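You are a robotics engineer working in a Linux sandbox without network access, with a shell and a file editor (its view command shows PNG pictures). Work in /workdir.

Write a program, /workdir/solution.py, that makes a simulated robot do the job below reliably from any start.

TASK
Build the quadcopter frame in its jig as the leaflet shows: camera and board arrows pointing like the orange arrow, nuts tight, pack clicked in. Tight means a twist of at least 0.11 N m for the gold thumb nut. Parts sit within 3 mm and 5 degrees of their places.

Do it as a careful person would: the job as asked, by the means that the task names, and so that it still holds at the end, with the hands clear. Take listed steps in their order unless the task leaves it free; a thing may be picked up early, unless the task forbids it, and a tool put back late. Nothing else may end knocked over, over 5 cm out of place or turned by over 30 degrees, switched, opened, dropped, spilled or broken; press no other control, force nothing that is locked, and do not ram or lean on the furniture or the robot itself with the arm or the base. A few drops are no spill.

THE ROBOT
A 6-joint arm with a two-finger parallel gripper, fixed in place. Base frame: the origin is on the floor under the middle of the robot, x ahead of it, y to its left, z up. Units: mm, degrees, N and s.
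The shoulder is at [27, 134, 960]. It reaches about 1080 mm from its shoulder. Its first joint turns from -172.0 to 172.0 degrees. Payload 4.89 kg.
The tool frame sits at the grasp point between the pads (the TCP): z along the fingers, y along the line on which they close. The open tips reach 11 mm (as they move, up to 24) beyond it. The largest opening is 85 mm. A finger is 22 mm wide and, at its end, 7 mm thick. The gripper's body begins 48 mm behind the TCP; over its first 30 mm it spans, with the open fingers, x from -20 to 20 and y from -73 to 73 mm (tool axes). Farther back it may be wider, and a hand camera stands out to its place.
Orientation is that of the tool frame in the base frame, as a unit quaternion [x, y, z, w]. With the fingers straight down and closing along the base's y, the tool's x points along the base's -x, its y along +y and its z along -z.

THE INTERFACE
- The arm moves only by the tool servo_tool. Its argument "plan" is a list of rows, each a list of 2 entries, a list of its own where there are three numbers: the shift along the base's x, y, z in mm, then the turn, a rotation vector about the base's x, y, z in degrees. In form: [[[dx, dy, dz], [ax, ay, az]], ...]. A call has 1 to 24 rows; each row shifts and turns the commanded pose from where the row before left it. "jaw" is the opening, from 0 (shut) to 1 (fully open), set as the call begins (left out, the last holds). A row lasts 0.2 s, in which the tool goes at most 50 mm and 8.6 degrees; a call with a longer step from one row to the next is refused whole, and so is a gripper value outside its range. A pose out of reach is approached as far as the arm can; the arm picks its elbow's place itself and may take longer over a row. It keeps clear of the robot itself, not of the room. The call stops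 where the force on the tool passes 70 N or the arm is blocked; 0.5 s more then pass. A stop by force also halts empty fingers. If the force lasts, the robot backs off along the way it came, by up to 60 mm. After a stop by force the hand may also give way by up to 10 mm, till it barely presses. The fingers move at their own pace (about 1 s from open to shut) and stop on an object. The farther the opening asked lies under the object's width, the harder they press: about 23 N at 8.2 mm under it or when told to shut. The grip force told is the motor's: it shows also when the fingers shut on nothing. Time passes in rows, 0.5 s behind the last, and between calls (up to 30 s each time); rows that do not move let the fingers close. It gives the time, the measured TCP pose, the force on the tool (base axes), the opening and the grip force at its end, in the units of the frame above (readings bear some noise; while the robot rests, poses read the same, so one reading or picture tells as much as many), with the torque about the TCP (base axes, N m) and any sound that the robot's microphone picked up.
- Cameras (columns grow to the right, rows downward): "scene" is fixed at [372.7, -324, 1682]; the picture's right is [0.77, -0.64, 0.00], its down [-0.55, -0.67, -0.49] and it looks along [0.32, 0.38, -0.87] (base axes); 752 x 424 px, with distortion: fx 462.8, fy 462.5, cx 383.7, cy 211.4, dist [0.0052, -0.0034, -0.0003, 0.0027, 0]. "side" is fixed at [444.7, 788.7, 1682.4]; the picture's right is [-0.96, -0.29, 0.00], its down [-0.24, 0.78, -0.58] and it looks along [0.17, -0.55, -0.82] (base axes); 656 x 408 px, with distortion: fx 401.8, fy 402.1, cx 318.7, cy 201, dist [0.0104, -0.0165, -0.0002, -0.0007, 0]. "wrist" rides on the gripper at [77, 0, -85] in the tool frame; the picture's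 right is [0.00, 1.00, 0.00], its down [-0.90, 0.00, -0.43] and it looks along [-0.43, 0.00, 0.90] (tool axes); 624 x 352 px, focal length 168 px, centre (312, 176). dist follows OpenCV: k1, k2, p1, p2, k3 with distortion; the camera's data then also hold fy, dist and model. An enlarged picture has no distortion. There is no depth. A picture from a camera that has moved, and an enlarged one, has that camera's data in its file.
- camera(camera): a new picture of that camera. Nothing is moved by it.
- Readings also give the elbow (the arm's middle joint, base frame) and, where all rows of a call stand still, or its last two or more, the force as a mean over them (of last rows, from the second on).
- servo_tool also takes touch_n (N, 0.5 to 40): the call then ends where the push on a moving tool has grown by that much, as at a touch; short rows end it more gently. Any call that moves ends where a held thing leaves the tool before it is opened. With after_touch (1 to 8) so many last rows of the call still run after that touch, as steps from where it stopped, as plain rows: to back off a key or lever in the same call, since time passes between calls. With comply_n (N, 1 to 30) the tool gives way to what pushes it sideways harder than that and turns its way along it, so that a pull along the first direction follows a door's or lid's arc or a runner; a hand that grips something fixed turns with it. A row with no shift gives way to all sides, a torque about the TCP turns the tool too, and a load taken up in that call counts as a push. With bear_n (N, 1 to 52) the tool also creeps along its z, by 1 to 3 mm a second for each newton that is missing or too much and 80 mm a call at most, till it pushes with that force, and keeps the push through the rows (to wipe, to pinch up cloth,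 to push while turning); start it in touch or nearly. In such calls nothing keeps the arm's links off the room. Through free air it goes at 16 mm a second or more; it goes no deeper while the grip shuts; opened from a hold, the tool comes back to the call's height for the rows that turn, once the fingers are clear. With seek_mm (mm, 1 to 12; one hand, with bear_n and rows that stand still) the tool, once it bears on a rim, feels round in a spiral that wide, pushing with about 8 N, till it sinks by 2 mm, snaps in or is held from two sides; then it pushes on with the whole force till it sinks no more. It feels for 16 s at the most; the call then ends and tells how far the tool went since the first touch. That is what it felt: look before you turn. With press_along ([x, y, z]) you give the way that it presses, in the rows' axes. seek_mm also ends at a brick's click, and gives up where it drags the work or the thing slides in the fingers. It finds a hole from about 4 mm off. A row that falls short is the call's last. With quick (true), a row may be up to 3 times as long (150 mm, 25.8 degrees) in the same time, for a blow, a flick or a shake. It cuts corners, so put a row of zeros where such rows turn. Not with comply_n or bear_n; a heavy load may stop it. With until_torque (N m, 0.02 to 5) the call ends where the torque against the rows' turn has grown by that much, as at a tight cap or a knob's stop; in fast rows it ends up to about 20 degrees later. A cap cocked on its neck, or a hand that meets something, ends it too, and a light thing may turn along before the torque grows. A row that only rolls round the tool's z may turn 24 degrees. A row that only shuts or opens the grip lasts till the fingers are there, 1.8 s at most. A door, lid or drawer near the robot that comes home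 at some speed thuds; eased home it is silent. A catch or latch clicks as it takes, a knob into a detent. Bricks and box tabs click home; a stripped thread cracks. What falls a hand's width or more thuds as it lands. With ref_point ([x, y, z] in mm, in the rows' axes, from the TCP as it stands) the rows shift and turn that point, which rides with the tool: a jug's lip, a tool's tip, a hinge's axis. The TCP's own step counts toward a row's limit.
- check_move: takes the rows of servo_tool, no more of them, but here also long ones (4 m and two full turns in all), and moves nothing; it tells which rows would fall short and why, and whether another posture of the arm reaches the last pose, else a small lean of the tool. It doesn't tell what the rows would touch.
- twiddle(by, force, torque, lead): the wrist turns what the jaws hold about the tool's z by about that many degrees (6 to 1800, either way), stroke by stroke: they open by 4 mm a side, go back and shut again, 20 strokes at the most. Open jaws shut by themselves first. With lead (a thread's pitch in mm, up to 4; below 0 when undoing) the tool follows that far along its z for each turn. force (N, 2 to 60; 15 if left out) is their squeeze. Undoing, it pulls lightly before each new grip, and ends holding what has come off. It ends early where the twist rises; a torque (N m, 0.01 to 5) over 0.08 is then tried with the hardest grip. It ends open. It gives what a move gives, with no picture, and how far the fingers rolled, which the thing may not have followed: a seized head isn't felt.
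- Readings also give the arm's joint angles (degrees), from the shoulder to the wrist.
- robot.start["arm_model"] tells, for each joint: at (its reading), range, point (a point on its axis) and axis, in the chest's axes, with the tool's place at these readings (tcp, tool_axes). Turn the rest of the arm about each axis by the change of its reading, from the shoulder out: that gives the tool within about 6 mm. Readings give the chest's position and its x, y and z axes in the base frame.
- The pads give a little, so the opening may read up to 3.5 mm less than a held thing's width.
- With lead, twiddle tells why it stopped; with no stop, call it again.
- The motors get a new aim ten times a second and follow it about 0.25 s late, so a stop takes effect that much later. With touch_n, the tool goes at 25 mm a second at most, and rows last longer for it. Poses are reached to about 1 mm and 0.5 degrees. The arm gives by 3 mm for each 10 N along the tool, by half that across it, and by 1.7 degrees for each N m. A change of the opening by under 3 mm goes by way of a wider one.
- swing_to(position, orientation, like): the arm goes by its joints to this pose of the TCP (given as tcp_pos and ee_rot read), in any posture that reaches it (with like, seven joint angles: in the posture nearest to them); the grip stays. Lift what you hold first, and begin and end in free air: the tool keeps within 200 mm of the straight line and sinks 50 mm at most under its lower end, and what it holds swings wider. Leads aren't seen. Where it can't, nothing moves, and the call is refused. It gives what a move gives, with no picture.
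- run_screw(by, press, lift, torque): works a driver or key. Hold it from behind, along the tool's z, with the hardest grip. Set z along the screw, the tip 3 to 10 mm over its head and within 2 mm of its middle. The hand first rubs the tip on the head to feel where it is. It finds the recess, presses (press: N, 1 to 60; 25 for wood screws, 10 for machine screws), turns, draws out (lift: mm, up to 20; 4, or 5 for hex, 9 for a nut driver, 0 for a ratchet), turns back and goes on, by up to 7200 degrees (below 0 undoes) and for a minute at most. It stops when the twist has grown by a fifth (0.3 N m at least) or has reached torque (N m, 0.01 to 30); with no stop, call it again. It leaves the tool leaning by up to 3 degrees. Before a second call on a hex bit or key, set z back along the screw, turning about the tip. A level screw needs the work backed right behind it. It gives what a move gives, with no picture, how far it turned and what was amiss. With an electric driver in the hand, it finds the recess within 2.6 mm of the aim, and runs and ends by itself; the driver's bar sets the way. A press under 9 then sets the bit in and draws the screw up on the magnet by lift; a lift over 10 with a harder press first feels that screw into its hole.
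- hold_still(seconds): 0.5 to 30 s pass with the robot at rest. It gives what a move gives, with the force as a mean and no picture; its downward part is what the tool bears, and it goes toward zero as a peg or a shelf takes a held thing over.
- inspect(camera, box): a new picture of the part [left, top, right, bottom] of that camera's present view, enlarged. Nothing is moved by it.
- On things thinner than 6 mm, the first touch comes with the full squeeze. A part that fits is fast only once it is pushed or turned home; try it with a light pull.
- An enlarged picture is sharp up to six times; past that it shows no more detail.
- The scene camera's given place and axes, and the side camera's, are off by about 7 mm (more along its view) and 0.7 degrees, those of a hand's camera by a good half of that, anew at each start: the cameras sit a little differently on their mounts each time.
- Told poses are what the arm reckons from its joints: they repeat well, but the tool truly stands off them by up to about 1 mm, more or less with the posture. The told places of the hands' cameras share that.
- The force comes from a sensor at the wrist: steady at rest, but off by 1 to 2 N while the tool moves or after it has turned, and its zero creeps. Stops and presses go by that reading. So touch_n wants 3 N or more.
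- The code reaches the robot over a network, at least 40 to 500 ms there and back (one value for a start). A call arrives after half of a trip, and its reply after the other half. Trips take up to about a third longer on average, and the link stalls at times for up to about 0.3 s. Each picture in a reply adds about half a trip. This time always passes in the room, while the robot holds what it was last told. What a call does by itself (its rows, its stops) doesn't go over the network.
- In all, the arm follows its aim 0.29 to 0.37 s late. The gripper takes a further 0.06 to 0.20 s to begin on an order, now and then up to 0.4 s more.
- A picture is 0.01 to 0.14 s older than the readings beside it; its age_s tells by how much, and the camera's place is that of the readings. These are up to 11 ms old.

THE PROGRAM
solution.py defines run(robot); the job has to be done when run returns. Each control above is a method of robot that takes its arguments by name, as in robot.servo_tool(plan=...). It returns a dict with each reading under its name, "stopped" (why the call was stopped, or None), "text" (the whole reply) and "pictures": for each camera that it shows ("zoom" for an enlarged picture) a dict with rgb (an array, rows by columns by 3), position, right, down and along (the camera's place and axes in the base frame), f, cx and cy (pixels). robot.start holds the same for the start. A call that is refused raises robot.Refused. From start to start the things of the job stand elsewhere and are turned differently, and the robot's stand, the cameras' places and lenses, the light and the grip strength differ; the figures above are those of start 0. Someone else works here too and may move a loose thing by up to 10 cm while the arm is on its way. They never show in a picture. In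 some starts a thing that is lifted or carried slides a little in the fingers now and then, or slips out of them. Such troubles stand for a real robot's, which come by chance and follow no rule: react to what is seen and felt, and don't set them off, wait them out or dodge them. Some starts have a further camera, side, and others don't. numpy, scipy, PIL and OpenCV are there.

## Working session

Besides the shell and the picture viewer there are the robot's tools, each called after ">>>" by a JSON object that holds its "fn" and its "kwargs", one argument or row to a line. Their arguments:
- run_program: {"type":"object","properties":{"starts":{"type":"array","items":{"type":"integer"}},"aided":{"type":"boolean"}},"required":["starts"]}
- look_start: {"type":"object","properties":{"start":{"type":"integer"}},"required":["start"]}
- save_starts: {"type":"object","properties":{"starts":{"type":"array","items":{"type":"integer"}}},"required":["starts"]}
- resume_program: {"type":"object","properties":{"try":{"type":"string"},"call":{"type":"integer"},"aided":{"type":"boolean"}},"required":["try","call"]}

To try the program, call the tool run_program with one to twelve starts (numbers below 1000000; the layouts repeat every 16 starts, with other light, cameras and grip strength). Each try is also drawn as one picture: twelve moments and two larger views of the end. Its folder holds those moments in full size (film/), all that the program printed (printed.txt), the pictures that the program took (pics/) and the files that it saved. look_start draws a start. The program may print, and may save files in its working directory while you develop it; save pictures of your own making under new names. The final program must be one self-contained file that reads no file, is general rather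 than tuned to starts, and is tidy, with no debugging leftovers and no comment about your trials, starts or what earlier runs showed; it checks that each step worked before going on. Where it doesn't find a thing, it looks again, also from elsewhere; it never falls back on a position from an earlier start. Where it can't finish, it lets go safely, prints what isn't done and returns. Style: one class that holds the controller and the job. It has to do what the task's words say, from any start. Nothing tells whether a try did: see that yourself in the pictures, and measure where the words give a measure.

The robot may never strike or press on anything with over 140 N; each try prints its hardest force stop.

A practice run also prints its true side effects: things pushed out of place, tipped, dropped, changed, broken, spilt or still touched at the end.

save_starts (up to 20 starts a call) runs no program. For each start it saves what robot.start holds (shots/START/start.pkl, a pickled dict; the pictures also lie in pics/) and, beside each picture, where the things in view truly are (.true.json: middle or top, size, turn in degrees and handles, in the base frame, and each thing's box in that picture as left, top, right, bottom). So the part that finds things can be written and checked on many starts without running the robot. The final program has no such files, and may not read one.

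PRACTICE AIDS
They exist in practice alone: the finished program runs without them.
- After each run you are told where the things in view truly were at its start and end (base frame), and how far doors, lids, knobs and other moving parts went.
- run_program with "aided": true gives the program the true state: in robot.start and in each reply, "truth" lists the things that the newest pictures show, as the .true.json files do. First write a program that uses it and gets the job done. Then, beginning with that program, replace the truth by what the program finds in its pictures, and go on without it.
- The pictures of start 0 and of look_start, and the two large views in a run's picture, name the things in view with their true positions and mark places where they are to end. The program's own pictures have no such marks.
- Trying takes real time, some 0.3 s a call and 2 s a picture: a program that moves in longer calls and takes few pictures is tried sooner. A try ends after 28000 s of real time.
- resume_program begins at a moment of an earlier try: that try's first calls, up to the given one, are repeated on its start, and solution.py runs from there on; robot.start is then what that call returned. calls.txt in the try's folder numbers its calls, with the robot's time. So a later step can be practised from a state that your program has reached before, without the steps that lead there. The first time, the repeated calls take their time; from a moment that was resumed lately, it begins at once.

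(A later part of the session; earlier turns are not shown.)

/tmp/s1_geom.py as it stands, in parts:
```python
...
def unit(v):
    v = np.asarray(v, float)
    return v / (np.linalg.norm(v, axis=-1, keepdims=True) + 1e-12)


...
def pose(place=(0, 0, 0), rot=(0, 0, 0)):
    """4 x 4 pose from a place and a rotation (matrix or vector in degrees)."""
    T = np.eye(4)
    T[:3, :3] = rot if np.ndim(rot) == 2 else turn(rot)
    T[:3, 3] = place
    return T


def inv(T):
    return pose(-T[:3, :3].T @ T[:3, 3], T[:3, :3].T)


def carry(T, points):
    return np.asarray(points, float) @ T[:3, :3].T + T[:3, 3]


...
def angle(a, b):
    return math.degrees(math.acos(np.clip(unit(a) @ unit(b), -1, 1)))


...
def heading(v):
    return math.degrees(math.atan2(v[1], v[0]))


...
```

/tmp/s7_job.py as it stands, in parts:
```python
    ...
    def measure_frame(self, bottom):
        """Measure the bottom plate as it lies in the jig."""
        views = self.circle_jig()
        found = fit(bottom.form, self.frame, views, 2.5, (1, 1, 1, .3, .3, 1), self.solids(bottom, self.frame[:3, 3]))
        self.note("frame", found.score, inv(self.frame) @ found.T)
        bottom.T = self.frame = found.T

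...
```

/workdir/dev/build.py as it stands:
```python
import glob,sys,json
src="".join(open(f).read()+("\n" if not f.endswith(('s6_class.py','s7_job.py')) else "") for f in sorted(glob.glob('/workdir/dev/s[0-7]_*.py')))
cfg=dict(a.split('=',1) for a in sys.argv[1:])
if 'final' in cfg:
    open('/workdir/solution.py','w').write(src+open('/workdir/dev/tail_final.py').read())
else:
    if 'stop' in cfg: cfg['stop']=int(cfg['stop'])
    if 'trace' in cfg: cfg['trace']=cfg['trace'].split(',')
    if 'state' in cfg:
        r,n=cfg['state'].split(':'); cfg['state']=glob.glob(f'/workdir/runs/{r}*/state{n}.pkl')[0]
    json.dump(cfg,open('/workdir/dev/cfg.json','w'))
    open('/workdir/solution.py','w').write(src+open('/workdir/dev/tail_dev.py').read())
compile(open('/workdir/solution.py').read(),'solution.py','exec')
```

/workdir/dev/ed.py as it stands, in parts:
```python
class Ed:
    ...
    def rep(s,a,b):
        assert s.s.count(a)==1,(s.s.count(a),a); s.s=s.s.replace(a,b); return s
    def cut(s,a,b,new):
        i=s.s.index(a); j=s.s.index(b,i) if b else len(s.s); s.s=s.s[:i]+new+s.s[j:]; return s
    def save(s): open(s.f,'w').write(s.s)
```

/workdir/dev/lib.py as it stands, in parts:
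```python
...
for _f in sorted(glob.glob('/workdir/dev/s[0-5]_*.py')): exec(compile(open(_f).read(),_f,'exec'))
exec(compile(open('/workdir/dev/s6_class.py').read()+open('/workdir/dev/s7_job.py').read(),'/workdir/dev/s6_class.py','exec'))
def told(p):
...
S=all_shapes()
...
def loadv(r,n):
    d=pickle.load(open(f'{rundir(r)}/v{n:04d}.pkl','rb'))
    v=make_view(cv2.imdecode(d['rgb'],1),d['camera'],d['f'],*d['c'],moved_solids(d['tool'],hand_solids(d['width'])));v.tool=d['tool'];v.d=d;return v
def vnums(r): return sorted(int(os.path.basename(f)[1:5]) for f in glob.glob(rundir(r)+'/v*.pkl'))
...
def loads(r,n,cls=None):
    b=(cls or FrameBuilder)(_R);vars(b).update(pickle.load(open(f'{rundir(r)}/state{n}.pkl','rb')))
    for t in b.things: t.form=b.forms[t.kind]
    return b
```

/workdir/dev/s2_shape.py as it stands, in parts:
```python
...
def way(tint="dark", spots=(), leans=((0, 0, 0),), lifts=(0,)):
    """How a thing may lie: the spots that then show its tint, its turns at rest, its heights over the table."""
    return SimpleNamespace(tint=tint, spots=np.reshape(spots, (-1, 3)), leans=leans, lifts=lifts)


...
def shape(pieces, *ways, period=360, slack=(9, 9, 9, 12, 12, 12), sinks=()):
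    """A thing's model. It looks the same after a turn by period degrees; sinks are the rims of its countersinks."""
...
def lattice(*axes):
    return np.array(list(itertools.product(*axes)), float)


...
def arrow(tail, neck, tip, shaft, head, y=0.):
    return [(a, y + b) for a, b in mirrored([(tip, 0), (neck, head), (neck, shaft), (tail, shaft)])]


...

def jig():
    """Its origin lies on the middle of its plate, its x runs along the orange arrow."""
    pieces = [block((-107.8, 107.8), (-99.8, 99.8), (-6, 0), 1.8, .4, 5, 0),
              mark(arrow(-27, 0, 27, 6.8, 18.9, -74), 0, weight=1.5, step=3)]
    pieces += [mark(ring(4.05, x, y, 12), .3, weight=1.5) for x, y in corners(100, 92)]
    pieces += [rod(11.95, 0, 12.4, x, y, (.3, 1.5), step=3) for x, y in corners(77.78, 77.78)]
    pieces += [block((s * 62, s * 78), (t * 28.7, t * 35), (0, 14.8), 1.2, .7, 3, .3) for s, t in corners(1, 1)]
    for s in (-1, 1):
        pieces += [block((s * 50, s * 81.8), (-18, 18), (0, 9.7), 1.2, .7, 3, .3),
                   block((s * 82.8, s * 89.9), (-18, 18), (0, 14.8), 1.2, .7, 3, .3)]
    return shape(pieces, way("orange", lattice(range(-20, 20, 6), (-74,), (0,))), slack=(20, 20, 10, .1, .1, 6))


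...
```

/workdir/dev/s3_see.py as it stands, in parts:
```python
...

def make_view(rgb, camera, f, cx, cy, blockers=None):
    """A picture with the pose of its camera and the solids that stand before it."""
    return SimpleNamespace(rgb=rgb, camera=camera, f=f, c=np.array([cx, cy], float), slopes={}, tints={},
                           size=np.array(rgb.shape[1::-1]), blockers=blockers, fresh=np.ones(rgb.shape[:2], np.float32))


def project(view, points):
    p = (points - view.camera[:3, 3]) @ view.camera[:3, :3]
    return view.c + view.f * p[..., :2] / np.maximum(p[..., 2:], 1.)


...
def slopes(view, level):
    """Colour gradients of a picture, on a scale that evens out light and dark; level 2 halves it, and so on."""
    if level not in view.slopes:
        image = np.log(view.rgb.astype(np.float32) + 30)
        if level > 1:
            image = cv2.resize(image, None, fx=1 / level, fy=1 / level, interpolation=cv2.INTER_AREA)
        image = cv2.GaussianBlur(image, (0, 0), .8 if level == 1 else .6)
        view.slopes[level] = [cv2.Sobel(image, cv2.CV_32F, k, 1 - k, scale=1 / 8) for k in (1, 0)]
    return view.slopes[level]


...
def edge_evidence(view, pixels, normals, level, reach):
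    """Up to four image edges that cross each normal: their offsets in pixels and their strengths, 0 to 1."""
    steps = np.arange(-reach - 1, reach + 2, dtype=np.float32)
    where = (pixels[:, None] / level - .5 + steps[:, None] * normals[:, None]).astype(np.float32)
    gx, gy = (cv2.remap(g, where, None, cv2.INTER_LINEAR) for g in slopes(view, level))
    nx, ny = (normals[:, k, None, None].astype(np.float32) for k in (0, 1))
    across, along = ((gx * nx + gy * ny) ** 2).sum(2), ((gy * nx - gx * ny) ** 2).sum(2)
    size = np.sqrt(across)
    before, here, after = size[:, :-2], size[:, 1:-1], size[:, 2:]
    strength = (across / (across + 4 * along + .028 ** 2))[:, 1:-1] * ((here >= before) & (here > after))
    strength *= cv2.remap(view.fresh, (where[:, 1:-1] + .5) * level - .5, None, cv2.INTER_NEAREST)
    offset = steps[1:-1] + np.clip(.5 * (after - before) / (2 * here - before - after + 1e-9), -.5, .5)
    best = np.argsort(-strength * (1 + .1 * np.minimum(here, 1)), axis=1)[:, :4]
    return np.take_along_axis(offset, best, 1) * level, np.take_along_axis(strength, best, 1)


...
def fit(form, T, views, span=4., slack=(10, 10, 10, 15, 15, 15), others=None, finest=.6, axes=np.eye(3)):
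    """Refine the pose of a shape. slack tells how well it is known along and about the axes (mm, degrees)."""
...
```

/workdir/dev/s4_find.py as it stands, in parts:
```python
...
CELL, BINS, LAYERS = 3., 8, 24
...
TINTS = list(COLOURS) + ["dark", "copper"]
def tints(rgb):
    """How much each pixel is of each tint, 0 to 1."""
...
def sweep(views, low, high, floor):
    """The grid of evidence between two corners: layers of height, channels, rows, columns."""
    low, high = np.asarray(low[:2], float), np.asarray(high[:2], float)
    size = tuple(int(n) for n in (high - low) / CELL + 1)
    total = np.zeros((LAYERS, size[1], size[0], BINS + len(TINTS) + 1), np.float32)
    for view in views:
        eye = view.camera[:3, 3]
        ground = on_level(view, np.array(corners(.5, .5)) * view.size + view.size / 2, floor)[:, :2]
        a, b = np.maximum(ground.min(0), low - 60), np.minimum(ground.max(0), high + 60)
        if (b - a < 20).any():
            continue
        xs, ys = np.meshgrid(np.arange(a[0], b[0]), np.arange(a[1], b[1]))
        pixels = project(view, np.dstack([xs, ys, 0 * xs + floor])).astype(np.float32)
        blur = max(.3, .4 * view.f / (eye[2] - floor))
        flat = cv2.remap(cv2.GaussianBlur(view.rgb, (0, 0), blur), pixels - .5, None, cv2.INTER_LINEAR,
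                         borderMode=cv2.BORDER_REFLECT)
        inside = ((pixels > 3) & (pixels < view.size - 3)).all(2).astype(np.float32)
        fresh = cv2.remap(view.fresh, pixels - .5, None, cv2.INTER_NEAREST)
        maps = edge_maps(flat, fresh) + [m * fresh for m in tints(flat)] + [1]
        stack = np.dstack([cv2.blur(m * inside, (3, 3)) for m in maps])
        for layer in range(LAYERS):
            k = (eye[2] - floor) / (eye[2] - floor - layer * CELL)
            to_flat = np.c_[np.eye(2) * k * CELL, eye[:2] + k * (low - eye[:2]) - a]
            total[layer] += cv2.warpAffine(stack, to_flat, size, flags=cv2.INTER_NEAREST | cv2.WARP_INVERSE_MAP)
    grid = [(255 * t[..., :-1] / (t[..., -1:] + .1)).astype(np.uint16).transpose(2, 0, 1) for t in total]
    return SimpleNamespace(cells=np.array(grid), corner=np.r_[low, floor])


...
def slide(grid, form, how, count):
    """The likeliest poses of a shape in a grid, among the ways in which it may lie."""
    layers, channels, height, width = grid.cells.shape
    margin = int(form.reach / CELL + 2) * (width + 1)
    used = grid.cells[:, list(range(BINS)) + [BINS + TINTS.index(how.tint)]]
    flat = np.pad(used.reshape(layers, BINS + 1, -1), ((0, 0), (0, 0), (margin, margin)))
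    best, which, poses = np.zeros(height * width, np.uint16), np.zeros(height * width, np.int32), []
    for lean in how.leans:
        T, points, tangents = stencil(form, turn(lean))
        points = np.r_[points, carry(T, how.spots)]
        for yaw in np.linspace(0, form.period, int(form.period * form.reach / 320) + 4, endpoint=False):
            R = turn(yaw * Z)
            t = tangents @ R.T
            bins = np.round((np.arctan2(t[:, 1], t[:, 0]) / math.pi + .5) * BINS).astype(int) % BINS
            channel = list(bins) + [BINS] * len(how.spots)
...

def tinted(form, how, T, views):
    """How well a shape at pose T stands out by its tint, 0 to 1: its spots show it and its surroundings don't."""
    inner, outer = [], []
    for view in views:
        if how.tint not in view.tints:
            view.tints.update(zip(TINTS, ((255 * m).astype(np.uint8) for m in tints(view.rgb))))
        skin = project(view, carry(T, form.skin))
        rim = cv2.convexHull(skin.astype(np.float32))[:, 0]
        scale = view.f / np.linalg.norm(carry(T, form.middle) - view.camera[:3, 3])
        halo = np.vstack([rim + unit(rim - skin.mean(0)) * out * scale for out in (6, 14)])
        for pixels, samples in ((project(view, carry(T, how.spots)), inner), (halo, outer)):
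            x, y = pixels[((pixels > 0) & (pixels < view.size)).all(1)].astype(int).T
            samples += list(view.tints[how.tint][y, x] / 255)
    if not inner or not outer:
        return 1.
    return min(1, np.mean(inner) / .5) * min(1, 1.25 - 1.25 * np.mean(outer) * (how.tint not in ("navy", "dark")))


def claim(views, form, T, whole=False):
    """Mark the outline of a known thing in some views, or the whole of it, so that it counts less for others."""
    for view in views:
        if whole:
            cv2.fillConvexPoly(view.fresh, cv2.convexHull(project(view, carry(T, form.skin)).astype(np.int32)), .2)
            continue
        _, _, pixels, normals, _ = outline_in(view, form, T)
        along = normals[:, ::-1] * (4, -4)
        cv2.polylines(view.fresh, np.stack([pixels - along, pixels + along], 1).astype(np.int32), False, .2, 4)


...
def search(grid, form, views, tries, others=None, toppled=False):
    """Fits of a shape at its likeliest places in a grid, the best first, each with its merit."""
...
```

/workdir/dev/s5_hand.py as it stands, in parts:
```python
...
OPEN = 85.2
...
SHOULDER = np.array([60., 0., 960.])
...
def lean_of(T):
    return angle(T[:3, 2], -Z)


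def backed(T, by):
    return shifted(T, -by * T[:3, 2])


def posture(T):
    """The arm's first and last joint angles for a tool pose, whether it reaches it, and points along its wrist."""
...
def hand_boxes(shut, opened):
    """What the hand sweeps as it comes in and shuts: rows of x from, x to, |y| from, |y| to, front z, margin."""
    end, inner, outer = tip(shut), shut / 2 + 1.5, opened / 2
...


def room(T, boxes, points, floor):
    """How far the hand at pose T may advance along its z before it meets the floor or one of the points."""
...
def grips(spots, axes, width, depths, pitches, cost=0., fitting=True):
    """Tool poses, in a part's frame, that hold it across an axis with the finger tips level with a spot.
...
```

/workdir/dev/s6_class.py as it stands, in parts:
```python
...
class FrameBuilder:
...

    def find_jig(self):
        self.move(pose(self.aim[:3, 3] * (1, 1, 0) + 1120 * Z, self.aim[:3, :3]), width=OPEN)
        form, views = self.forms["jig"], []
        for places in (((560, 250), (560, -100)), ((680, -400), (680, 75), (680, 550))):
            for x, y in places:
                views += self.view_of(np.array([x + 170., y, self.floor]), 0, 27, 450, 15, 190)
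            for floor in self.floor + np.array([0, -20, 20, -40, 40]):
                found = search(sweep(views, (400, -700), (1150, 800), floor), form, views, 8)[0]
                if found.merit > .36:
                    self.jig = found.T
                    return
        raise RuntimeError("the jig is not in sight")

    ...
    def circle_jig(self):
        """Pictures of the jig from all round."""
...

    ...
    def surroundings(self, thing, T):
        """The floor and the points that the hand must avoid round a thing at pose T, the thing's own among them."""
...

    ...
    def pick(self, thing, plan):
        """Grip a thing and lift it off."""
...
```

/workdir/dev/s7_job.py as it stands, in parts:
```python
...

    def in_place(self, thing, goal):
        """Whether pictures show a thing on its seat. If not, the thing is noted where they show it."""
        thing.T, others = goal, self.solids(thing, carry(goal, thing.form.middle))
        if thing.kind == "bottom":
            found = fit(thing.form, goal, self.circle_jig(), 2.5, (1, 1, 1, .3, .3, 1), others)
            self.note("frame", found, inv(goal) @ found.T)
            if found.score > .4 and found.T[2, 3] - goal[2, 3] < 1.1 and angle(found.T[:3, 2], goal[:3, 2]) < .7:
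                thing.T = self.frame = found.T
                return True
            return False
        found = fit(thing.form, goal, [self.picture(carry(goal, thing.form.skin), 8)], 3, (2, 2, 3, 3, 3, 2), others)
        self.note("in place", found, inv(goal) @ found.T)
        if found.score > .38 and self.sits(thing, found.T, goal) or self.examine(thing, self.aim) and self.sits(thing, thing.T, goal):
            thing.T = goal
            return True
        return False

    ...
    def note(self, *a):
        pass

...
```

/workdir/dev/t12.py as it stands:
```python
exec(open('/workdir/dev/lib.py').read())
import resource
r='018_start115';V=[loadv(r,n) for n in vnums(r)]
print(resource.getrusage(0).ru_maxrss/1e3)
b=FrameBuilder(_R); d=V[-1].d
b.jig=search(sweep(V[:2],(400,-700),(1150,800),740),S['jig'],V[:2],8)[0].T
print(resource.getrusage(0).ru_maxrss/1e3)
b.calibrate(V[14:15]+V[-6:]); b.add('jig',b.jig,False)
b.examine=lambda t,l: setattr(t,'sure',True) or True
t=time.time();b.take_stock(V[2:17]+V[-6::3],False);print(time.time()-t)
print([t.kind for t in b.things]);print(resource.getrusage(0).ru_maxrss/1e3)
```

```bash
cd /workdir/dev; python - <<'E'
exec(open('ed.py').read())
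e=Ed('s4_find.py')
e.rep("len(TINTS) + 1), np.float32)","len(TINTS) + 1), np.uint16)")
e.rep("stack = np.dstack([cv2.blur(m * inside, (3, 3)) for m in maps])","stack = np.dstack([cv2.convertScaleAbs(cv2.blur(m * inside, (3, 3)), alpha=255) for m in maps])")
e.rep('''    grid = [(255 * t[..., :-1] / (t[..., -1:] + .1)).astype(np.uint16).transpose(2, 0, 1) for t in total]
    return SimpleNamespace(cells=np.array(grid), corner=np.r_[low, floor])''','''    cells = np.empty((LAYERS, total.shape[3] - 1, size[1], size[0]), np.uint8)
    for layer, sums in zip(cells, total):
        layer[:] = (sums[..., :-1] / (sums[..., -1:] / np.float32(255) + .1)).transpose(2, 0, 1)
    return SimpleNamespace(cells=cells, corner=np.r_[low, floor])''')
e.rep('''    used = grid.cells[:, list(range(BINS)) + [BINS + TINTS.index(how.tint)]]
    flat = np.pad(used.reshape(layers, BINS + 1, -1), ((0, 0), (0, 0), (margin, margin)))
''','''    flat = np.zeros((layers, BINS + 1, height * width + 2 * margin), np.uint16)
    for k, channel in enumerate([*range(BINS), BINS + TINTS.index(how.tint)]):
        flat[:, k, margin:-margin] = grid.cells[:, channel].reshape(layers, -1)
''')
e.rep("layers, channels, height, width = grid","layers, _, height, width = grid")
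e.save()
e=Ed('s3_see.py')
e.rep("view.slopes[level] = [cv2.Sobel(image, cv2.CV_32F, k, 1 - k, scale=1 / 8) for k in (1, 0)]","view.slopes[level] = [cv2.Sobel(image, cv2.CV_32F, k, 1 - k, scale=STEPS_PER_SLOPE / 8).astype(np.int16) for k in (1, 0)]")
e.rep("gx, gy = (cv2.remap(g, where, None, cv2.INTER_LINEAR) for g in slopes(view, level))","gx, gy = (cv2.remap(g, where, None, cv2.INTER_LINEAR) / np.float32(STEPS_PER_SLOPE) for g in slopes(view, level))")
e.rep("def make_view(","STEPS_PER_SLOPE = 20000\n\n\ndef make_view(")
e.save()
e=Ed('s2_shape.py')
e.rep('''    return shape(pieces, way("orange", lattice(range(-20, 20, 6), (-74,), (0,))), slack=(20, 20, 10, .1, .1, 6))''','''    return shape(pieces, period=180, slack=(20, 20, 10, .1, .1, 6))''')
e.rep('''def jig():''','''ORANGE_ARROW = lattice(range(-20, 20, 4), (-77, -71), (0,))


def jig():''')
e.save()
e=Ed('s6_class.py')
e.rep('''                    self.jig = found.T
''','''                    away = found.T[:3, 1] @ (found.T[:3, 3] - SHOULDER) > 0
                    self.jig = found.T @ pose(rot=(0, 0, 0 if away else 180))
''')
e.rep('''    def find_jig(self):
''','''    def find_jig(self):
        """Find the jig by its shape; its y is taken to point away from the robot."""
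''')
e.save()
e=Ed('s7_job.py')
e.cut('''        if thing.kind == "bottom":
            found = fit''','''        found = fit(thing.form, goal, [self.picture''','''        if thing.kind == "bottom":
            return self.measure_frame(thing, others)
''')
e.rep('''    def in_place(self, thing, goal):''','''    def measure_frame(self, plate, others):
        """Whether the bottom plate lies flat in the jig; if so, note its pose, with x along the orange arrow."""
        views, goal = self.circle_jig(), plate.T
        found = fit(plate.form, goal, views, 2.5, (1, 1, 1, .3, .3, 1), others)
        self.note("frame", found, inv(goal) @ found.T)
        if found.score < .4 or found.T[2, 3] - goal[2, 3] > 1.1 or angle(found.T[:3, 2], goal[:3, 2]) > .7:
            return False
        ways = [found.T @ pose(rot=a * Z) for a in (0, 180)]
        plate.T = self.frame = max(ways, key=lambda T: np.mean(samples(views, "orange", carry(T, ORANGE_ARROW - 9.7 * Z))))
        return True

    def in_place(self, thing, goal):''')
e.save()
e=Ed('s4_find.py')
e.cut('def tinted(','def claim(','''def samples(views, tint, points, pixels=None):
    """How much some points, or else some pixels, are of a tint in each of the views that hold them."""
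    found = []
    for view in views:
        if tint not in view.tints:
            view.tints.update(zip(TINTS, ((255 * m).astype(np.uint8) for m in tints(view.rgb))))
        where = project(view, points) if pixels is None else pixels
        x, y = where[((where > 0) & (where < view.size)).all(1)].astype(int).T
        found += list(view.tints[tint][y, x] / 255)
    return found


def tinted(form, how, T, views):
    """How well a shape at pose T stands out by its tint, 0 to 1: its spots show it and its surroundings don't."""
    inner, outer = samples(views, how.tint, carry(T, how.spots)), []
    for view in views:
        skin = project(view, carry(T, form.skin))
        rim = cv2.convexHull(skin.astype(np.float32))[:, 0]
        scale = view.f / np.linalg.norm(carry(T, form.middle) - view.camera[:3, 3])
        outer += samples([view], how.tint, None, np.vstack([rim + unit(rim - skin.mean(0)) * out * scale for out in (6, 14)]))
    if not inner or not outer:
        return 1.
    return min(1, np.mean(inner) / .5) * min(1, 1.25 - 1.25 * np.mean(outer) * (how.tint not in ("navy", "dark")))


''').save()
E
python t12.py; cat > t13.py <<'E'
exec(open('/workdir/dev/lib.py').read())
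for r in sorted(glob.glob('/workdir/runs/018*')):
    r=os.path.basename(r);V=[loadv(r,n) for n in vnums(r)[:2]]
    F=search(sweep(V,(400,-700),(1150,800),740),S['jig'],V,8)
    print(r,[(round(float(f.merit),2),f.T[:3,3].round(),round(heading(f.T[:3,0]))) for f in F[:1]],[round(float(f.merit),2) for f in F if np.linalg.norm(f.T[:3,3]-F[0].T[:3,3])>8][:1])
E
python t13.py
```

```text
130.424
387.096
18.47730588912964
['jig', 'leaflet', 'board tray', 'arm tray', 'plate tray', 'clamp', 'purple', 'clip', 'blue', 'green', 'bottom', 'pack', 'camera', 'aerial', 'nut', 'nut', 'arm', 'nut', 'arm', 'arm', 'nut', 'arm']
397.892
018_start101 [(0.52, array([788., 146., 748.]), 90)] [0.2]
018_start102 [(0.61, array([746., 203., 745.]), 90)] [0.17]
018_start103 [(0.37, array([747., 104., 748.]), 91)] [0.14]
018_start104 [(0.63, array([795.,  52., 746.]), 90)] [0.27]
018_start105 [(0.44, array([747.,  95., 745.]), 90)] [0.16]
018_start106 [(0.47, array([750., 104., 745.]), 90)] [0.21]
018_start107 [(0.52, array([848.,  -3., 744.]), 90)] [0.18]
018_start108 [(0.47, array([751.,  97., 748.]), 90)] [0.18]
018_start109 [(0.65, array([796.,  -2., 748.]), 90)] [0.26]
018_start111 [(0.41, array([842.,  50., 740.]), 90)] [0.15]
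018_start112 [(0.59, array([738., 148., 748.]), 90)] [0.23]
018_start115 [(0.45, array([787.,  93., 750.]), 90)] [0.17]
```

```bash
cd /workdir/dev; sed -i 's/return shape(pieces, period=180, slack=(20, 20, 10, .1, .1, 6))/return shape(pieces, slack=(20, 20, 10, .1, .1, 6))/' s2_shape.py; sed -i 's/if found.merit > .36:/if found.merit > .33:/' s6_class.py; python t13.py; python build.py tight=0 torques=1
```

```text
018_start101 [(0.58, array([789., 146., 748.]), -90)] [0.2]
018_start102 [(0.7, array([746., 203., 745.]), -90)] [0.21]
018_start103 [(0.38, array([751., 104., 748.]), -89)] [0.14]
018_start104 [(0.74, array([795.,  52., 746.]), -90)] [0.28]
018_start105 [(0.51, array([747.,  95., 745.]), -90)] [0.15]
018_start106 [(0.52, array([750., 104., 745.]), -90)] [0.24]
018_start107 [(0.59, array([848.,  -2., 744.]), -90)] [0.26]
018_start108 [(0.5, array([751.,  97., 748.]), -90)] [0.2]
018_start109 [(0.74, array([796.,  -2., 748.]), -90)] [0.26]
018_start111 [(0.49, array([842.,  50., 740.]), -90)] [0.2]
018_start112 [(0.68, array([738., 148., 749.]), -90)] [0.18]
018_start115 [(0.52, array([787.,  93., 750.]), -90)] [0.15]
```

>>> {"fn": "run_program", "kwargs": {
  "starts": [108,112,115,101]
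}}

```text
start 108: the program ran to its end; ended at 1452 s after 478 calls; force stops 0; side effects: none; picture: runs/019_start108/film.png
truly, at the start (base frame, mm): studded bottom plate middle [657.0, 61.0, 778.0], turned -115.0 degrees; motor arm middle [768.0, 542.0, 775.0], turned -164.0 degrees; motor arm middle [548.0, 380.0, 759.0], turned -34.0 degrees; motor arm middle [739.0, 243.0, 751.0], turned 179.0 degrees; motor arm middle [731.0, 409.0, 777.0], turned 129.0 degrees; red clamp plate middle [815.0, -102.0, 759.0], turned -90.0 degrees; blue speed controller middle [815.0, -195.0, 759.0], turned 0.0 degrees; green flight controller middle [815.0, -278.0, 759.0], turned 90.0 degrees; purple video board middle [735.0, -278.0, 759.0], turned -90.0 degrees; orange camera mount middle [536.0, -185.0, 756.0], turned -101.0 degrees; blue aerial mount middle [647.0, -293.0, 752.0], turned -34.0 degrees; clip plate middle [547.0, 76.0, 765.0], turned 77.0 degrees; gold thumb nut middle [682.0, -398.0, 745.0], turned -61.0 degrees; gold thumb nut middle [639.0, 134.0, 749.0], turned -153.0 degrees; gold thumb nut middle [725.0, -37.0, 745.0], turned -54.0 degrees; gold thumb nut middle [780.0, 106.0, 751.0], turned -162.0 degrees
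truly, at the end (base frame, mm): studded bottom plate middle [745.0, 100.0, 779.0], turned -90.0 degrees; motor arm middle [697.0, 53.0, 778.0], turned -136.0 degrees; motor arm middle [793.0, 52.0, 778.0], turned -45.0 degrees; motor arm middle [696.0, 146.0, 778.0], turned 138.0 degrees; motor arm middle [793.0, 148.0, 778.0], turned 45.0 degrees; red clamp plate middle [745.0, 100.0, 765.0], turned -90.0 degrees; blue speed controller middle [745.0, 100.0, 771.0], turned -90.0 degrees; green flight controller middle [745.0, 100.0, 779.0], turned -90.0 degrees; purple video board middle [745.0, 100.0, 787.0], turned -90.0 degrees; orange camera mount middle [746.0, 24.0, 775.0], turned -90.0 degrees; blue aerial mount middle [745.0, 198.0, 784.0], turned -90.0 degrees; clip plate middle [745.0, 100.0, 799.0], turned 90.0 degrees; gold thumb nut middle [766.0, 170.0, 800.0], turned -42.0 degrees; gold thumb nut middle [724.0, 30.0, 800.0], turned -178.0 degrees; gold thumb nut middle [724.0, 170.0, 800.0], turned -28.0 degrees; gold thumb nut middle [766.0, 30.0, 800.0], turned 80.0 degrees
The frame is built.
done 17 calls 478 time 1452.3 cpu 58.849453875

start 112: the program ran to its end; ended at 1460 s after 476 calls; force stops 0; side effects: none; picture: runs/019_start112/film.png
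truly, at the start (base frame, mm): studded bottom plate middle [626.0, 173.0, 776.0], turned 11.0 degrees; motor arm middle [786.0, 463.0, 775.0], turned -171.0 degrees; motor arm middle [750.0, 640.0, 759.0], turned -31.0 degrees; motor arm middle [555.0, 306.0, 772.0], turned 167.0 degrees; motor arm middle [830.0, 309.0, 765.0], turned 57.0 degrees; red clamp plate middle [815.0, -52.0, 759.0], turned -90.0 degrees; blue speed controller middle [815.0, -145.0, 759.0], turned 0.0 degrees; green flight controller middle [815.0, -228.0, 759.0], turned 90.0 degrees; purple video board middle [735.0, -228.0, 759.0], turned -90.0 degrees; orange camera mount middle [967.0, -112.0, 756.0], turned 82.0 degrees; blue aerial mount middle [780.0, 44.0, 753.0], turned -146.0 degrees; clip plate middle [536.0, 16.0, 762.0], turned -75.0 degrees; gold thumb nut middle [691.0, -171.0, 751.0], turned 156.0 degrees; gold thumb nut middle [696.0, 45.0, 751.0], turned -105.0 degrees; gold thumb nut middle [562.0, -100.0, 745.0], turned -161.0 degrees; gold thumb nut middle [899.0, -204.0, 745.0], turned -71.0 degrees
truly, at the end (base frame, mm): studded bottom plate middle [745.0, 150.0, 779.0], turned 90.0 degrees; motor arm middle [793.0, 198.0, 778.0], turned 45.0 degrees; motor arm middle [697.0, 102.0, 778.0], turned -135.0 degrees; motor arm middle [697.0, 197.0, 778.0], turned 136.0 degrees; motor arm middle [793.0, 102.0, 778.0], turned -45.0 degrees; red clamp plate middle [745.0, 150.0, 765.0], turned -90.0 degrees; blue speed controller middle [745.0, 150.0, 771.0], turned -90.0 degrees; green flight controller middle [745.0, 150.0, 779.0], turned -90.0 degrees; purple video board middle [745.0, 150.0, 787.0], turned -90.0 degrees; orange camera mount middle [746.0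, 73.0, 775.0], turned -90.0 degrees; blue aerial mount middle [745.0, 248.0, 784.0], turned -90.0 degrees; clip plate middle [746.0, 150.0, 799.0], turned -90.0 degrees; gold thumb nut middle [724.0, 220.0, 800.0], turned 159.0 degrees; gold thumb nut middle [766.0, 80.0, 800.0], turned 75.0 degrees; gold thumb nut middle [724.0, 80.0, 800.0], turned -167.0 degrees; gold thumb nut middle [766.0, 220.0, 800.0], turned -83.0 degrees
The frame is built.
done 17 calls 476 time 1460.2 cpu 50.424737811

start 115: the program ran to its end; ended at 847 s after 473 calls; force stops 0; side effects: none; picture: runs/019_start115/film.png
truly, at the start (base frame, mm): studded bottom plate middle [592.0, 217.0, 781.0], turned -105.0 degrees; motor arm middle [871.0, 588.0, 759.0], turned -157.0 degrees; motor arm middle [755.0, 249.0, 751.0], turned -176.0 degrees; motor arm middle [774.0, 517.0, 765.0], turned -2.0 degrees; motor arm middle [786.0, 101.0, 769.0], turned -118.0 degrees; red clamp plate middle [865.0, -102.0, 759.0], turned -90.0 degrees; blue speed controller middle [865.0, -195.0, 759.0], turned 0.0 degrees; green flight controller middle [865.0, -278.0, 759.0], turned 90.0 degrees; purple video board middle [785.0, -278.0, 759.0], turned -90.0 degrees; orange camera mount middle [903.0, 85.0, 756.0], turned -162.0 degrees; blue aerial mount middle [1044.0, -311.0, 749.0], turned -124.0 degrees; clip plate middle [633.0, -24.0, 760.0], turned 90.0 degrees; gold thumb nut middle [764.0, 200.0, 751.0], turned -82.0 degrees; gold thumb nut middle [965.0, -232.0, 745.0], turned -131.0 degrees; gold thumb nut middle [819.0, 5.0, 751.0], turned -109.0 degrees; gold thumb nut middle [729.0, -384.0, 745.0], turned 94.0 degrees
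truly, at the end (base frame, mm): studded bottom plate middle [795.0, 100.0, 779.0], turned -90.0 degrees; motor arm middle [748.0, 148.0, 778.0], turned 136.0 degrees; motor arm middle [748.0, 52.0, 778.0], turned -135.0 degrees; motor arm middle [843.0, 52.0, 778.0], turned -45.0 degrees; motor arm middle [843.0, 148.0, 778.0], turned 46.0 degrees; red clamp plate middle [796.0, 100.0, 765.0], turned -90.0 degrees; blue speed controller middle [795.0, 100.0, 771.0], turned -90.0 degrees; green flight controller middle [796.0, 100.0, 779.0], turned -90.0 degrees; purple video board middle [796.0, 100.0, 787.0], turned -90.0 degrees; orange camera mount middle [610.0, -235.0, 756.0], turned 60.0 degrees; blue aerial mount middle [1044.0, -311.0, 749.0], turned -124.0 degrees; clip plate middle [633.0, -24.0, 760.0], turned 90.0 degrees; gold thumb nut middle [650.0, 340.0, 745.0], turned -79.0 degrees; gold thumb nut middle [965.0, -232.0, 745.0], turned -131.0 degrees; gold thumb nut middle [627.0, -173.0, 745.0], turned 107.0 degrees; gold thumb nut middle [729.0, -384.0, 745.0], turned 94.0 degrees
Stopped, as the aerial could not be fitted. Not fitted: aerial, camera, clip, nut, nut, nut, nut, pack
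done 9 calls 473 time 846.8 cpu 73.959222035

start 101: the program ran to its end; ended at 1710 s after 544 calls; force stops 0; side effects: none; picture: runs/019_start101/film.png
truly, at the start (base frame, mm): studded bottom plate middle [617.0, 264.0, 778.0], turned -36.0 degrees; motor arm middle [869.0, 599.0, 766.0], turned 155.0 degrees; motor arm middle [696.0, 565.0, 765.0], turned 41.0 degrees; motor arm middle [867.0, 432.0, 775.0], turned 174.0 degrees; motor arm middle [646.0, 450.0, 763.0], turned 35.0 degrees; red clamp plate middle [865.0, -52.0, 759.0], turned -90.0 degrees; blue speed controller middle [865.0, -145.0, 759.0], turned 0.0 degrees; green flight controller middle [865.0, -228.0, 759.0], turned 90.0 degrees; purple video board middle [785.0, -228.0, 759.0], turned -90.0 degrees; orange camera mount middle [804.0, 263.0, 756.0], turned -87.0 degrees; blue aerial mount middle [600.0, -163.0, 749.0], turned 44.0 degrees; clip plate middle [687.0, 106.0, 763.0], turned 9.0 degrees; gold thumb nut middle [721.0, -237.0, 751.0], turned -91.0 degrees; gold thumb nut middle [707.0, 12.0, 745.0], turned 38.0 degrees; gold thumb nut middle [761.0, -52.0, 751.0], turned 41.0 degrees; yellow clip-in pack middle [971.0, -200.0, 755.0], turned 99.0 degrees
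truly, at the end (base frame, mm): studded bottom plate middle [796.0, 150.0, 779.0], turned -90.0 degrees; motor arm middle [748.0, 198.0, 778.0], turned 134.0 degrees; motor arm middle [843.0, 102.0, 778.0], turned -45.0 degrees; motor arm middle [747.0, 102.0, 778.0], turned -135.0 degrees; motor arm middle [843.0, 198.0, 778.0], turned 45.0 degrees; red clamp plate middle [796.0, 150.0, 765.0], turned -90.0 degrees; blue speed controller middle [795.0, 150.0, 771.0], turned -90.0 degrees; green flight controller middle [795.0, 150.0, 779.0], turned -90.0 degrees; purple video board middle [795.0, 150.0, 787.0], turned -90.0 degrees; orange camera mount middle [795.0, 74.0, 775.0], turned -90.0 degrees; blue aerial mount middle [796.0, 248.0, 784.0], turned -90.0 degrees; clip plate middle [795.0, 150.0, 799.0], turned -90.0 degrees; gold thumb nut middle [775.0, 220.0, 800.0], turned -77.0 degrees; gold thumb nut middle [817.0, 80.0, 800.0], turned 48.0 degrees; gold thumb nut middle [775.0, 80.0, 800.0], turned -1.0 degrees; gold thumb nut middle [817.0, 220.0, 800.0], turned 44.0 degrees
The frame is built.
done 17 calls 544 time 1710.3 cpu 57.680188891
```

```bash
cd /workdir; cat dev/cfg.json; echo; for s in 108 112 101; do echo == $s; grep -E "twiddle|click in|heard|left the" runs/019_start$s/log.txt | sed 's/F \[.*| mean force: [^/]*//' | cut -c1-200; done
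```

```text
{"tight": "0", "torques": "1"}
== 108
 396  739.3     * twiddle {'by': 1800, 'force': 15, 'torque': 0.14, 'lead': 0.7} z822.90 / fingers rolled: 1040.0 / strokes: 7
 397  802.3     * twiddle {'by': 1800, 'force': 15, 'torque': 0.14, 'lead': 0.7} z821.40 / fingers rolled: 900.0 / strokes: 6
 398  839.8     * twiddle {'by': 1800, 'force': 15, 'torque': 0.14, 'lead': 0.7} z821.20 / fingers rolled: 235.0 / strokes: 4 / stopped: the twist at the wrist rose to the torque asked for
 416  932.4     * twiddle {'by': 1800, 'force': 15, 'torque': 0.14, 'lead': 0.7} z825.30 / fingers rolled: 1000.0 / strokes: 7
 417  997.6     * twiddle {'by': 1800, 'force': 15, 'torque': 0.14, 'lead': 0.7} z827.30 / fingers rolled: 900.0 / strokes: 6
 418 1035.2     * twiddle {'by': 1800, 'force': 15, 'torque': 0.14, 'lead': 0.7} z827.80 / fingers rolled: 260.0 / strokes: 4 / stopped: the twist at the wrist rose to the torque asked for
 436 1131.0     * twiddle {'by': 1800, 'force': 15, 'torque': 0.14, 'lead': 0.7} z823.70 / fingers rolled: 1050.0 / strokes: 7
 437 1193.6     * twiddle {'by': 1800, 'force': 15, 'torque': 0.14, 'lead': 0.7} z822.90 / fingers rolled: 900.0 / strokes: 6
 438 1230.1     * twiddle {'by': 1800, 'force': 15, 'torque': 0.14, 'lead': 0.7} z822.90 / fingers rolled: 237.0 / strokes: 4 / stopped: the twist at the wrist rose to the torque asked for
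 454 1318.3     * twiddle {'by': 1800, 'force': 15, 'torque': 0.14, 'lead': 0.7} z826.50 / fingers rolled: 1060.0 / strokes: 7
 455 1381.4     * twiddle {'by': 1800, 'force': 15, 'torque': 0.14, 'lead': 0.7} z825.40 / fingers rolled: 900.0 / strokes: 6
 456 1416.0     * twiddle {'by': 1800, 'force': 15, 'torque': 0.14, 'lead': 0.7} z825.80 / fingers rolled: 199.0 / strokes: 4 / stopped: the twist at the wrist rose to the torque asked for
 473 1446.4     * servo_tool {'touch_n': 5.0} z827.00 F [-0.2 -0.6  0.4] M [ 0.15 -0.1   0.01] w 34.00 | heard: snap / stopped in row 10: TOUCH
 473 1446.4     click in heard: snap
== 112
 392  765.2     * twiddle {'by': 1800, 'force': 15, 'torque': 0.14, 'lead': 0.7} z823.80 / fingers rolled: 1060.0 / strokes: 7
 393  827.5     * twiddle {'by': 1800, 'force': 15, 'torque': 0.14, 'lead': 0.7} z822.10 / fingers rolled: 900.0 / strokes: 6
 394  863.2     * twiddle {'by': 1800, 'force': 15, 'torque': 0.14, 'lead': 0.7} z822.30 / fingers rolled: 238.0 / strokes: 4 / stopped: the twist at the wrist rose to the torque asked for
 412  953.5     * twiddle {'by': 1800, 'force': 15, 'torque': 0.14, 'lead': 0.7} z822.20 / fingers rolled: 1060.0 / strokes: 7
 413 1015.8     * twiddle {'by': 1800, 'force': 15, 'torque': 0.14, 'lead': 0.7} z822.10 / fingers rolled: 900.0 / strokes: 6
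 414 1050.3     * twiddle {'by': 1800, 'force': 15, 'torque': 0.14, 'lead': 0.7} z821.70 / fingers rolled: 200.0 / strokes: 4 / stopped: the twist at the wrist rose to the torque asked for
 430 1141.2     * twiddle {'by': 1800, 'force': 15, 'torque': 0.14, 'lead': 0.7} z823.20 / fingers rolled: 1040.0 / strokes: 7
 431 1203.2     * twiddle {'by': 1800, 'force': 15, 'torque': 0.14, 'lead': 0.7} z821.60 / fingers rolled: 900.0 / strokes: 6
 432 1237.3     * twiddle {'by': 1800, 'force': 15, 'torque': 0.14, 'lead': 0.7} z821.80 / fingers rolled: 211.0 / strokes: 4 / stopped: the twist at the wrist rose to the torque asked for
 450 1329.7     * twiddle {'by': 1800, 'force': 15, 'torque': 0.14, 'lead': 0.7} z822.70 / fingers rolled: 1060.0 / strokes: 7
 451 1391.9     * twiddle {'by': 1800, 'force': 15, 'torque': 0.14, 'lead': 0.7} z822.50 / fingers rolled: 900.0 / strokes: 6
 452 1425.8     * twiddle {'by': 1800, 'force': 15, 'torque': 0.14, 'lead': 0.7} z822.40 / fingers rolled: 200.0 / strokes: 4 / stopped: the twist at the wrist rose to the torque asked for
 471 1454.3     * servo_tool {'touch_n': 5.0} z827.30 F [ 0.6 -0.3 -0.3] M [ 0.14 -0.05 -0.01] w 34.10 | heard: snap / stopped in row 10: TOUCH
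 471 1454.3     click in heard: snap
== 101
 460 1007.3     * twiddle {'by': 1800, 'force': 15, 'torque': 0.14, 'lead': 0.7} z822.30 / fingers rolled: 1060.0 / strokes: 7
 461 1067.8     * twiddle {'by': 1800, 'force': 15, 'torque': 0.14, 'lead': 0.7} z820.40 / fingers rolled: 900.0 / strokes: 6
 462 1101.5     * twiddle {'by': 1800, 'force': 15, 'torque': 0.14, 'lead': 0.7} z820.50 / fingers rolled: 202.0 / strokes: 4 / stopped: the twist at the wrist rose to the torque asked for
 478 1193.9     * twiddle {'by': 1800, 'force': 15, 'torque': 0.14, 'lead': 0.7} z821.40 / fingers rolled: 1040.0 / strokes: 7
 479 1254.9     * twiddle {'by': 1800, 'force': 15, 'torque': 0.14, 'lead': 0.7} z820.00 / fingers rolled: 900.0 / strokes: 6
 480 1288.7     * twiddle {'by': 1800, 'force': 15, 'torque': 0.14, 'lead': 0.7} z820.00 / fingers rolled: 202.0 / strokes: 4 / stopped: the twist at the wrist rose to the torque asked for
 500 1384.7     * twiddle {'by': 1800, 'force': 15, 'torque': 0.14, 'lead': 0.7} z822.90 / fingers rolled: 1030.0 / strokes: 7
 501 1445.8     * twiddle {'by': 1800, 'force': 15, 'torque': 0.14, 'lead': 0.7} z820.80 / fingers rolled: 900.0 / strokes: 6
 502 1480.3     * twiddle {'by': 1800, 'force': 15, 'torque': 0.14, 'lead': 0.7} z821.20 / fingers rolled: 227.0 / strokes: 4 / stopped: the twist at the wrist rose to the torque asked for
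 520 1574.0     * twiddle {'by': 1800, 'force': 15, 'torque': 0.14, 'lead': 0.7} z827.30 / fingers rolled: 1070.0 / strokes: 7
 521 1635.0     * twiddle {'by': 1800, 'force': 15, 'torque': 0.14, 'lead': 0.7} z826.30 / fingers rolled: 900.0 / strokes: 6
 522 1668.8     * twiddle {'by': 1800, 'force': 15, 'torque': 0.14, 'lead': 0.7} z826.00 / fingers rolled: 202.0 / strokes: 4 / stopped: the twist at the wrist rose to the torque asked for
 539 1703.0     * servo_tool {'touch_n': 5.0} z826.40 F [-0.4 -0.2 -2.3] M [-0.2  -0.06  0.04] w 34.00 | heard: snap / stopped in row 10: TOUCH
 539 1703.0     click in heard: snap
```

```bash
cd /workdir; grep -n "CHECKPOINT" runs/019_start115/log.txt | tail -2; tail -22 runs/019_start115/log.txt | cut -c1-220 | head -14; sed -n '/done 9/,$p' runs/019_start115/log.txt | head -16 | cut -c1-240
```

```text
252: 397  733.3 CHECKPOINT 397 done 8 cpu 70
267: 416  761.3 CHECKPOINT 416 done 9 cpu 70
 468  838.8     best_fit <aerial [1043.1 -312.5  748. ] yaw -124 tilt 33> (<..>,<..>) 25 -> <fit 0.62 m0.62 seen877 [[1022.8  -342.48  742.02] [ -35.3  -18.8 -119.9]]>
 468  838.8   examine <aerial [1043.1 -312.5  748. ] yaw -124 tilt 33> [[1002.5  -299.49  821.77] [  0.  151.  -12.1]] -> True <aerial [1043.1 -312.3  748. ] yaw -124 tilt 33>
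 468  838.8     plan_parking <aerial [1043.1 -312.3  748. ] yaw -124 tilt 33> -> None
 468  838.8   park <aerial [1043.1 -312.3  748. ] yaw -124 tilt 33> -> None
 468  838.8   loose_ones aerial -> (<aerial [1043.1 -312.3  748. ] yaw -124 tilt 33>)
 472  844.6     best_fit <aerial [1043.1 -312.3  748. ] yaw -124 tilt 33> (<..>,<..>) 25 -> <fit 0.67 m0.67 seen877 [[1022.62 -342.26  742.32] [ -35.4  -18.6 -119.9]]>
 472  844.6   examine <aerial [1043.1 -312.3  748. ] yaw -124 tilt 33> [[1002.64 -299.69  821.71] [  0.  151.  -12.1]] -> True <aerial [1043.  -312.1  748.3] yaw -124 tilt 33>
 472  844.6     plan_parking <aerial [1043.  -312.1  748.3] yaw -124 tilt 33> -> None
 472  844.6   park <aerial [1043.  -312.1  748.3] yaw -124 tilt 33> -> None
 472  844.6 Traceback (most recent call last):
  File "solution.py", line 1600, in work
    self.build()
    ~~~~~~~~~~^^
  File "solution.py", line 1593, in build
 416  761.3 CHECKPOINT 416 done 9 cpu 70
 416  761.3   loose_ones aerial -> (<aerial [1043.3 -312.3  748.1] yaw -124 tilt 33>)
 420  768.5     best_fit <aerial [1043.3 -312.3  748.1] yaw -124 tilt 33> (<..>,<..>) 25 -> <fit 0.70 m0.70 seen877 [[1023.01 -342.57  742.18] [ -35.4  -18.7 -119.9]]>
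 420  768.5   examine <aerial [1043.3 -312.3  748.1] yaw -124 tilt 33> [[796.28  99.24 841.77] [   0.4 -179.3    0.1]] -> True <aerial [1043.4 -312.4  748.1] yaw -124 tilt 33>
 420  768.5     plan_parking <aerial [1043.4 -312.4  748.1] yaw -124 tilt 33> -> None
 420  768.5   park <aerial [1043.4 -312.4  748.1] yaw -124 tilt 33> -> None
 420  768.5   loose_ones aerial -> (<aerial [1043.4 -312.4  748.1] yaw -124 tilt 33>)
 424  774.1     best_fit <aerial [1043.4 -312.4  748.1] yaw -124 tilt 33> (<..>,<..>) 25 -> <fit 0.69 m0.69 seen877 [[1022.38 -342.03  742.4 ] [ -35.4  -18.6 -120. ]]>
 424  774.1   examine <aerial [1043.4 -312.4  748.1] yaw -124 tilt 33> [[1003.04 -299.5   821.68] [ -0.  150.9 -12.3]] -> True <aerial [1042.8 -311.9  748.4] yaw -124 tilt 33>
 424  774.1     plan_parking <aerial [1042.8 -311.9  748.4] yaw -124 tilt 33> -> None
 424  774.1   park <aerial [1042.8 -311.9  748.4] yaw -124 tilt 33> -> None
 424  774.1   loose_ones aerial -> (<aerial [1042.8 -311.9  748.4] yaw -124 tilt 33>)
 428  779.8     best_fit <aerial [1042.8 -311.9  748.4] yaw -124 tilt 33> (<..>,<..>) 25 -> <fit 0.70 m0.70 seen878 [[1022.93 -342.61  742.12] [ -35.4  -18.8 -119.9]]>
 428  779.8   examine <aerial [1042.8 -311.9  748.4] yaw -124 tilt 33> [[1003.06 -299.51  821.7 ] [  0.  150.9 -12.3]] -> True <aerial [1043.3 -312.4  748.1] yaw -124 tilt 33>
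 428  779.8     plan_parking <aerial [1043.3 -312.4  748.1] yaw -124 tilt 33> -> None
 428  779.8   park <aerial [1043.3 -312.4  748.1] yaw -124 tilt 33> -> None
```

View /workdir/runs/019_start101/film.png

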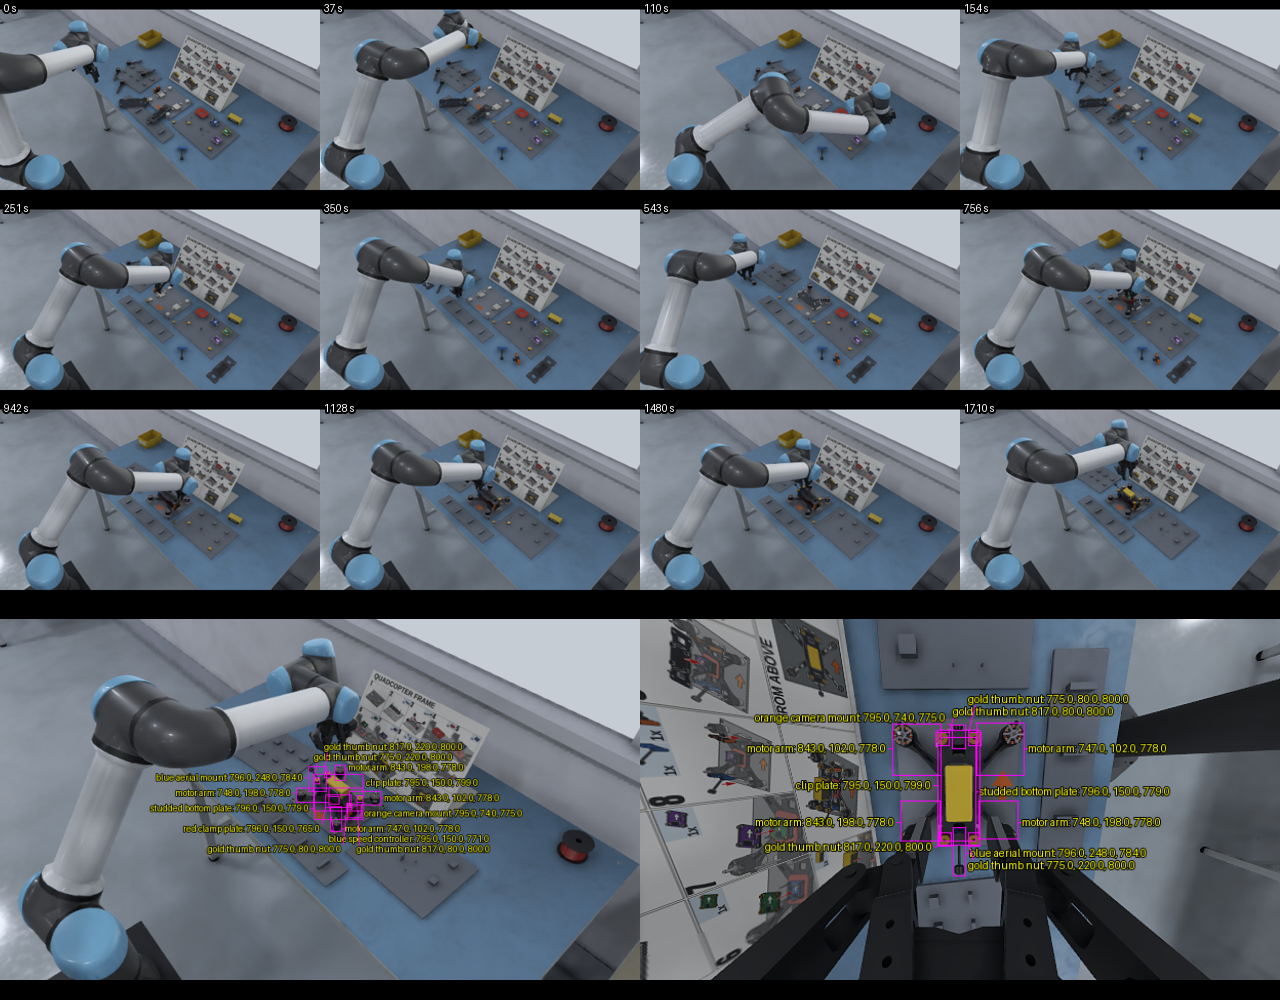

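```bash
cd /workdir/dev; ls ../runs/019_start101/film | tr '\n' ' '; cat > t14.py <<'E'
exec(open('/workdir/dev/lib.py').read())
b=loads('019_start115',416)
t=[t for t in b.things if t.kind=='aerial'][0]
ar=b.surroundings(t,t.T);print(ar[1],carry(t.T,t.form.skin)[:,2].min(),t.T[:3,:3])
for g in b.grips['aerial']:
    T=t.T@g.T
    if lean_of(T)<66 and posture(T).stretch<825 and abs(posture(T).last)<100: print('   w',g.width,'pitch',g.pitch,'lean %.0f'%lean_of(T),'stretch %.0f %.0f last %.0f'%(posture(T).stretch,posture(backed(T,25)).stretch,posture(T).last),'room %.1f'%room(T,hand_boxes(g.width,min(OPEN,g.width+5)),*ar),'least',g.least)
E
python t14.py; grep -h -E "inserted|sought" ../runs/019*/log.txt | awk '{printf "%s ", $4}'; echo; grep -c "pick.*False" ../runs/019*/log.txt
```

```text
00_0s.png 01_37s.png 02_110s.png 03_154s.png 04_251s.png 05_350s.png 06_543s.png 07_756s.png 08_942s.png 09_1128s.png 10_1480s.png 11_1710s.png 739.6611734107054 739.6611734107054 [[-0.47  0.83  0.3 ]
 [-0.7  -0.56  0.45]
 [ 0.54  0.    0.84]]
   w 10.2 pitch 60 lean 65 stretch 771 751 last -22 room -63.7 least 0
   w 10.2 pitch 45 lean 54 stretch 785 771 last -12 room -12.9 least 0
   w 10.2 pitch 30 lean 43 stretch 821 813 last -1 room 6.2 least 0
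   w 10.2 pitch 60 lean 65 stretch 813 793 last -22 room -77.7 least 0
   w 32.5 pitch 30 lean 62 stretch 771 753 last 33 room -39.1 least 0
   w 32.5 pitch 15 lean 59 stretch 803 793 last 13 room -22.8 least 0
   w 32.5 pitch 30 lean 62 stretch 813 795 last 34 room -38.9 least 0
-0.03 0.35 0.62 -0.04 1.05 0.44 0.16 0.28 0.25 0.29 0.07 -0.00 4.04 2.95 3.93 4.33 0.26 0.07 0.76 0.92 0.62 1.10 0.46 0.63 0.46 0.93 0.04 0.50 -0.57 4.15 3.19 4.03 4.69 0.94 -0.09 0.38 0.47 0.32 -0.08 0.43 -0.04 0.36 0.18 0.16 -0.11 -0.13 4.40 3.71 4.38 3.92 0.20 -0.10 0.49 -0.22 0.60 0.78 0.23 0.26 0.53 0.16 
../runs/019_start101/log.txt:0
../runs/019_start108/log.txt:0
../runs/019_start112/log.txt:0
../runs/019_start115/log.txt:0
```

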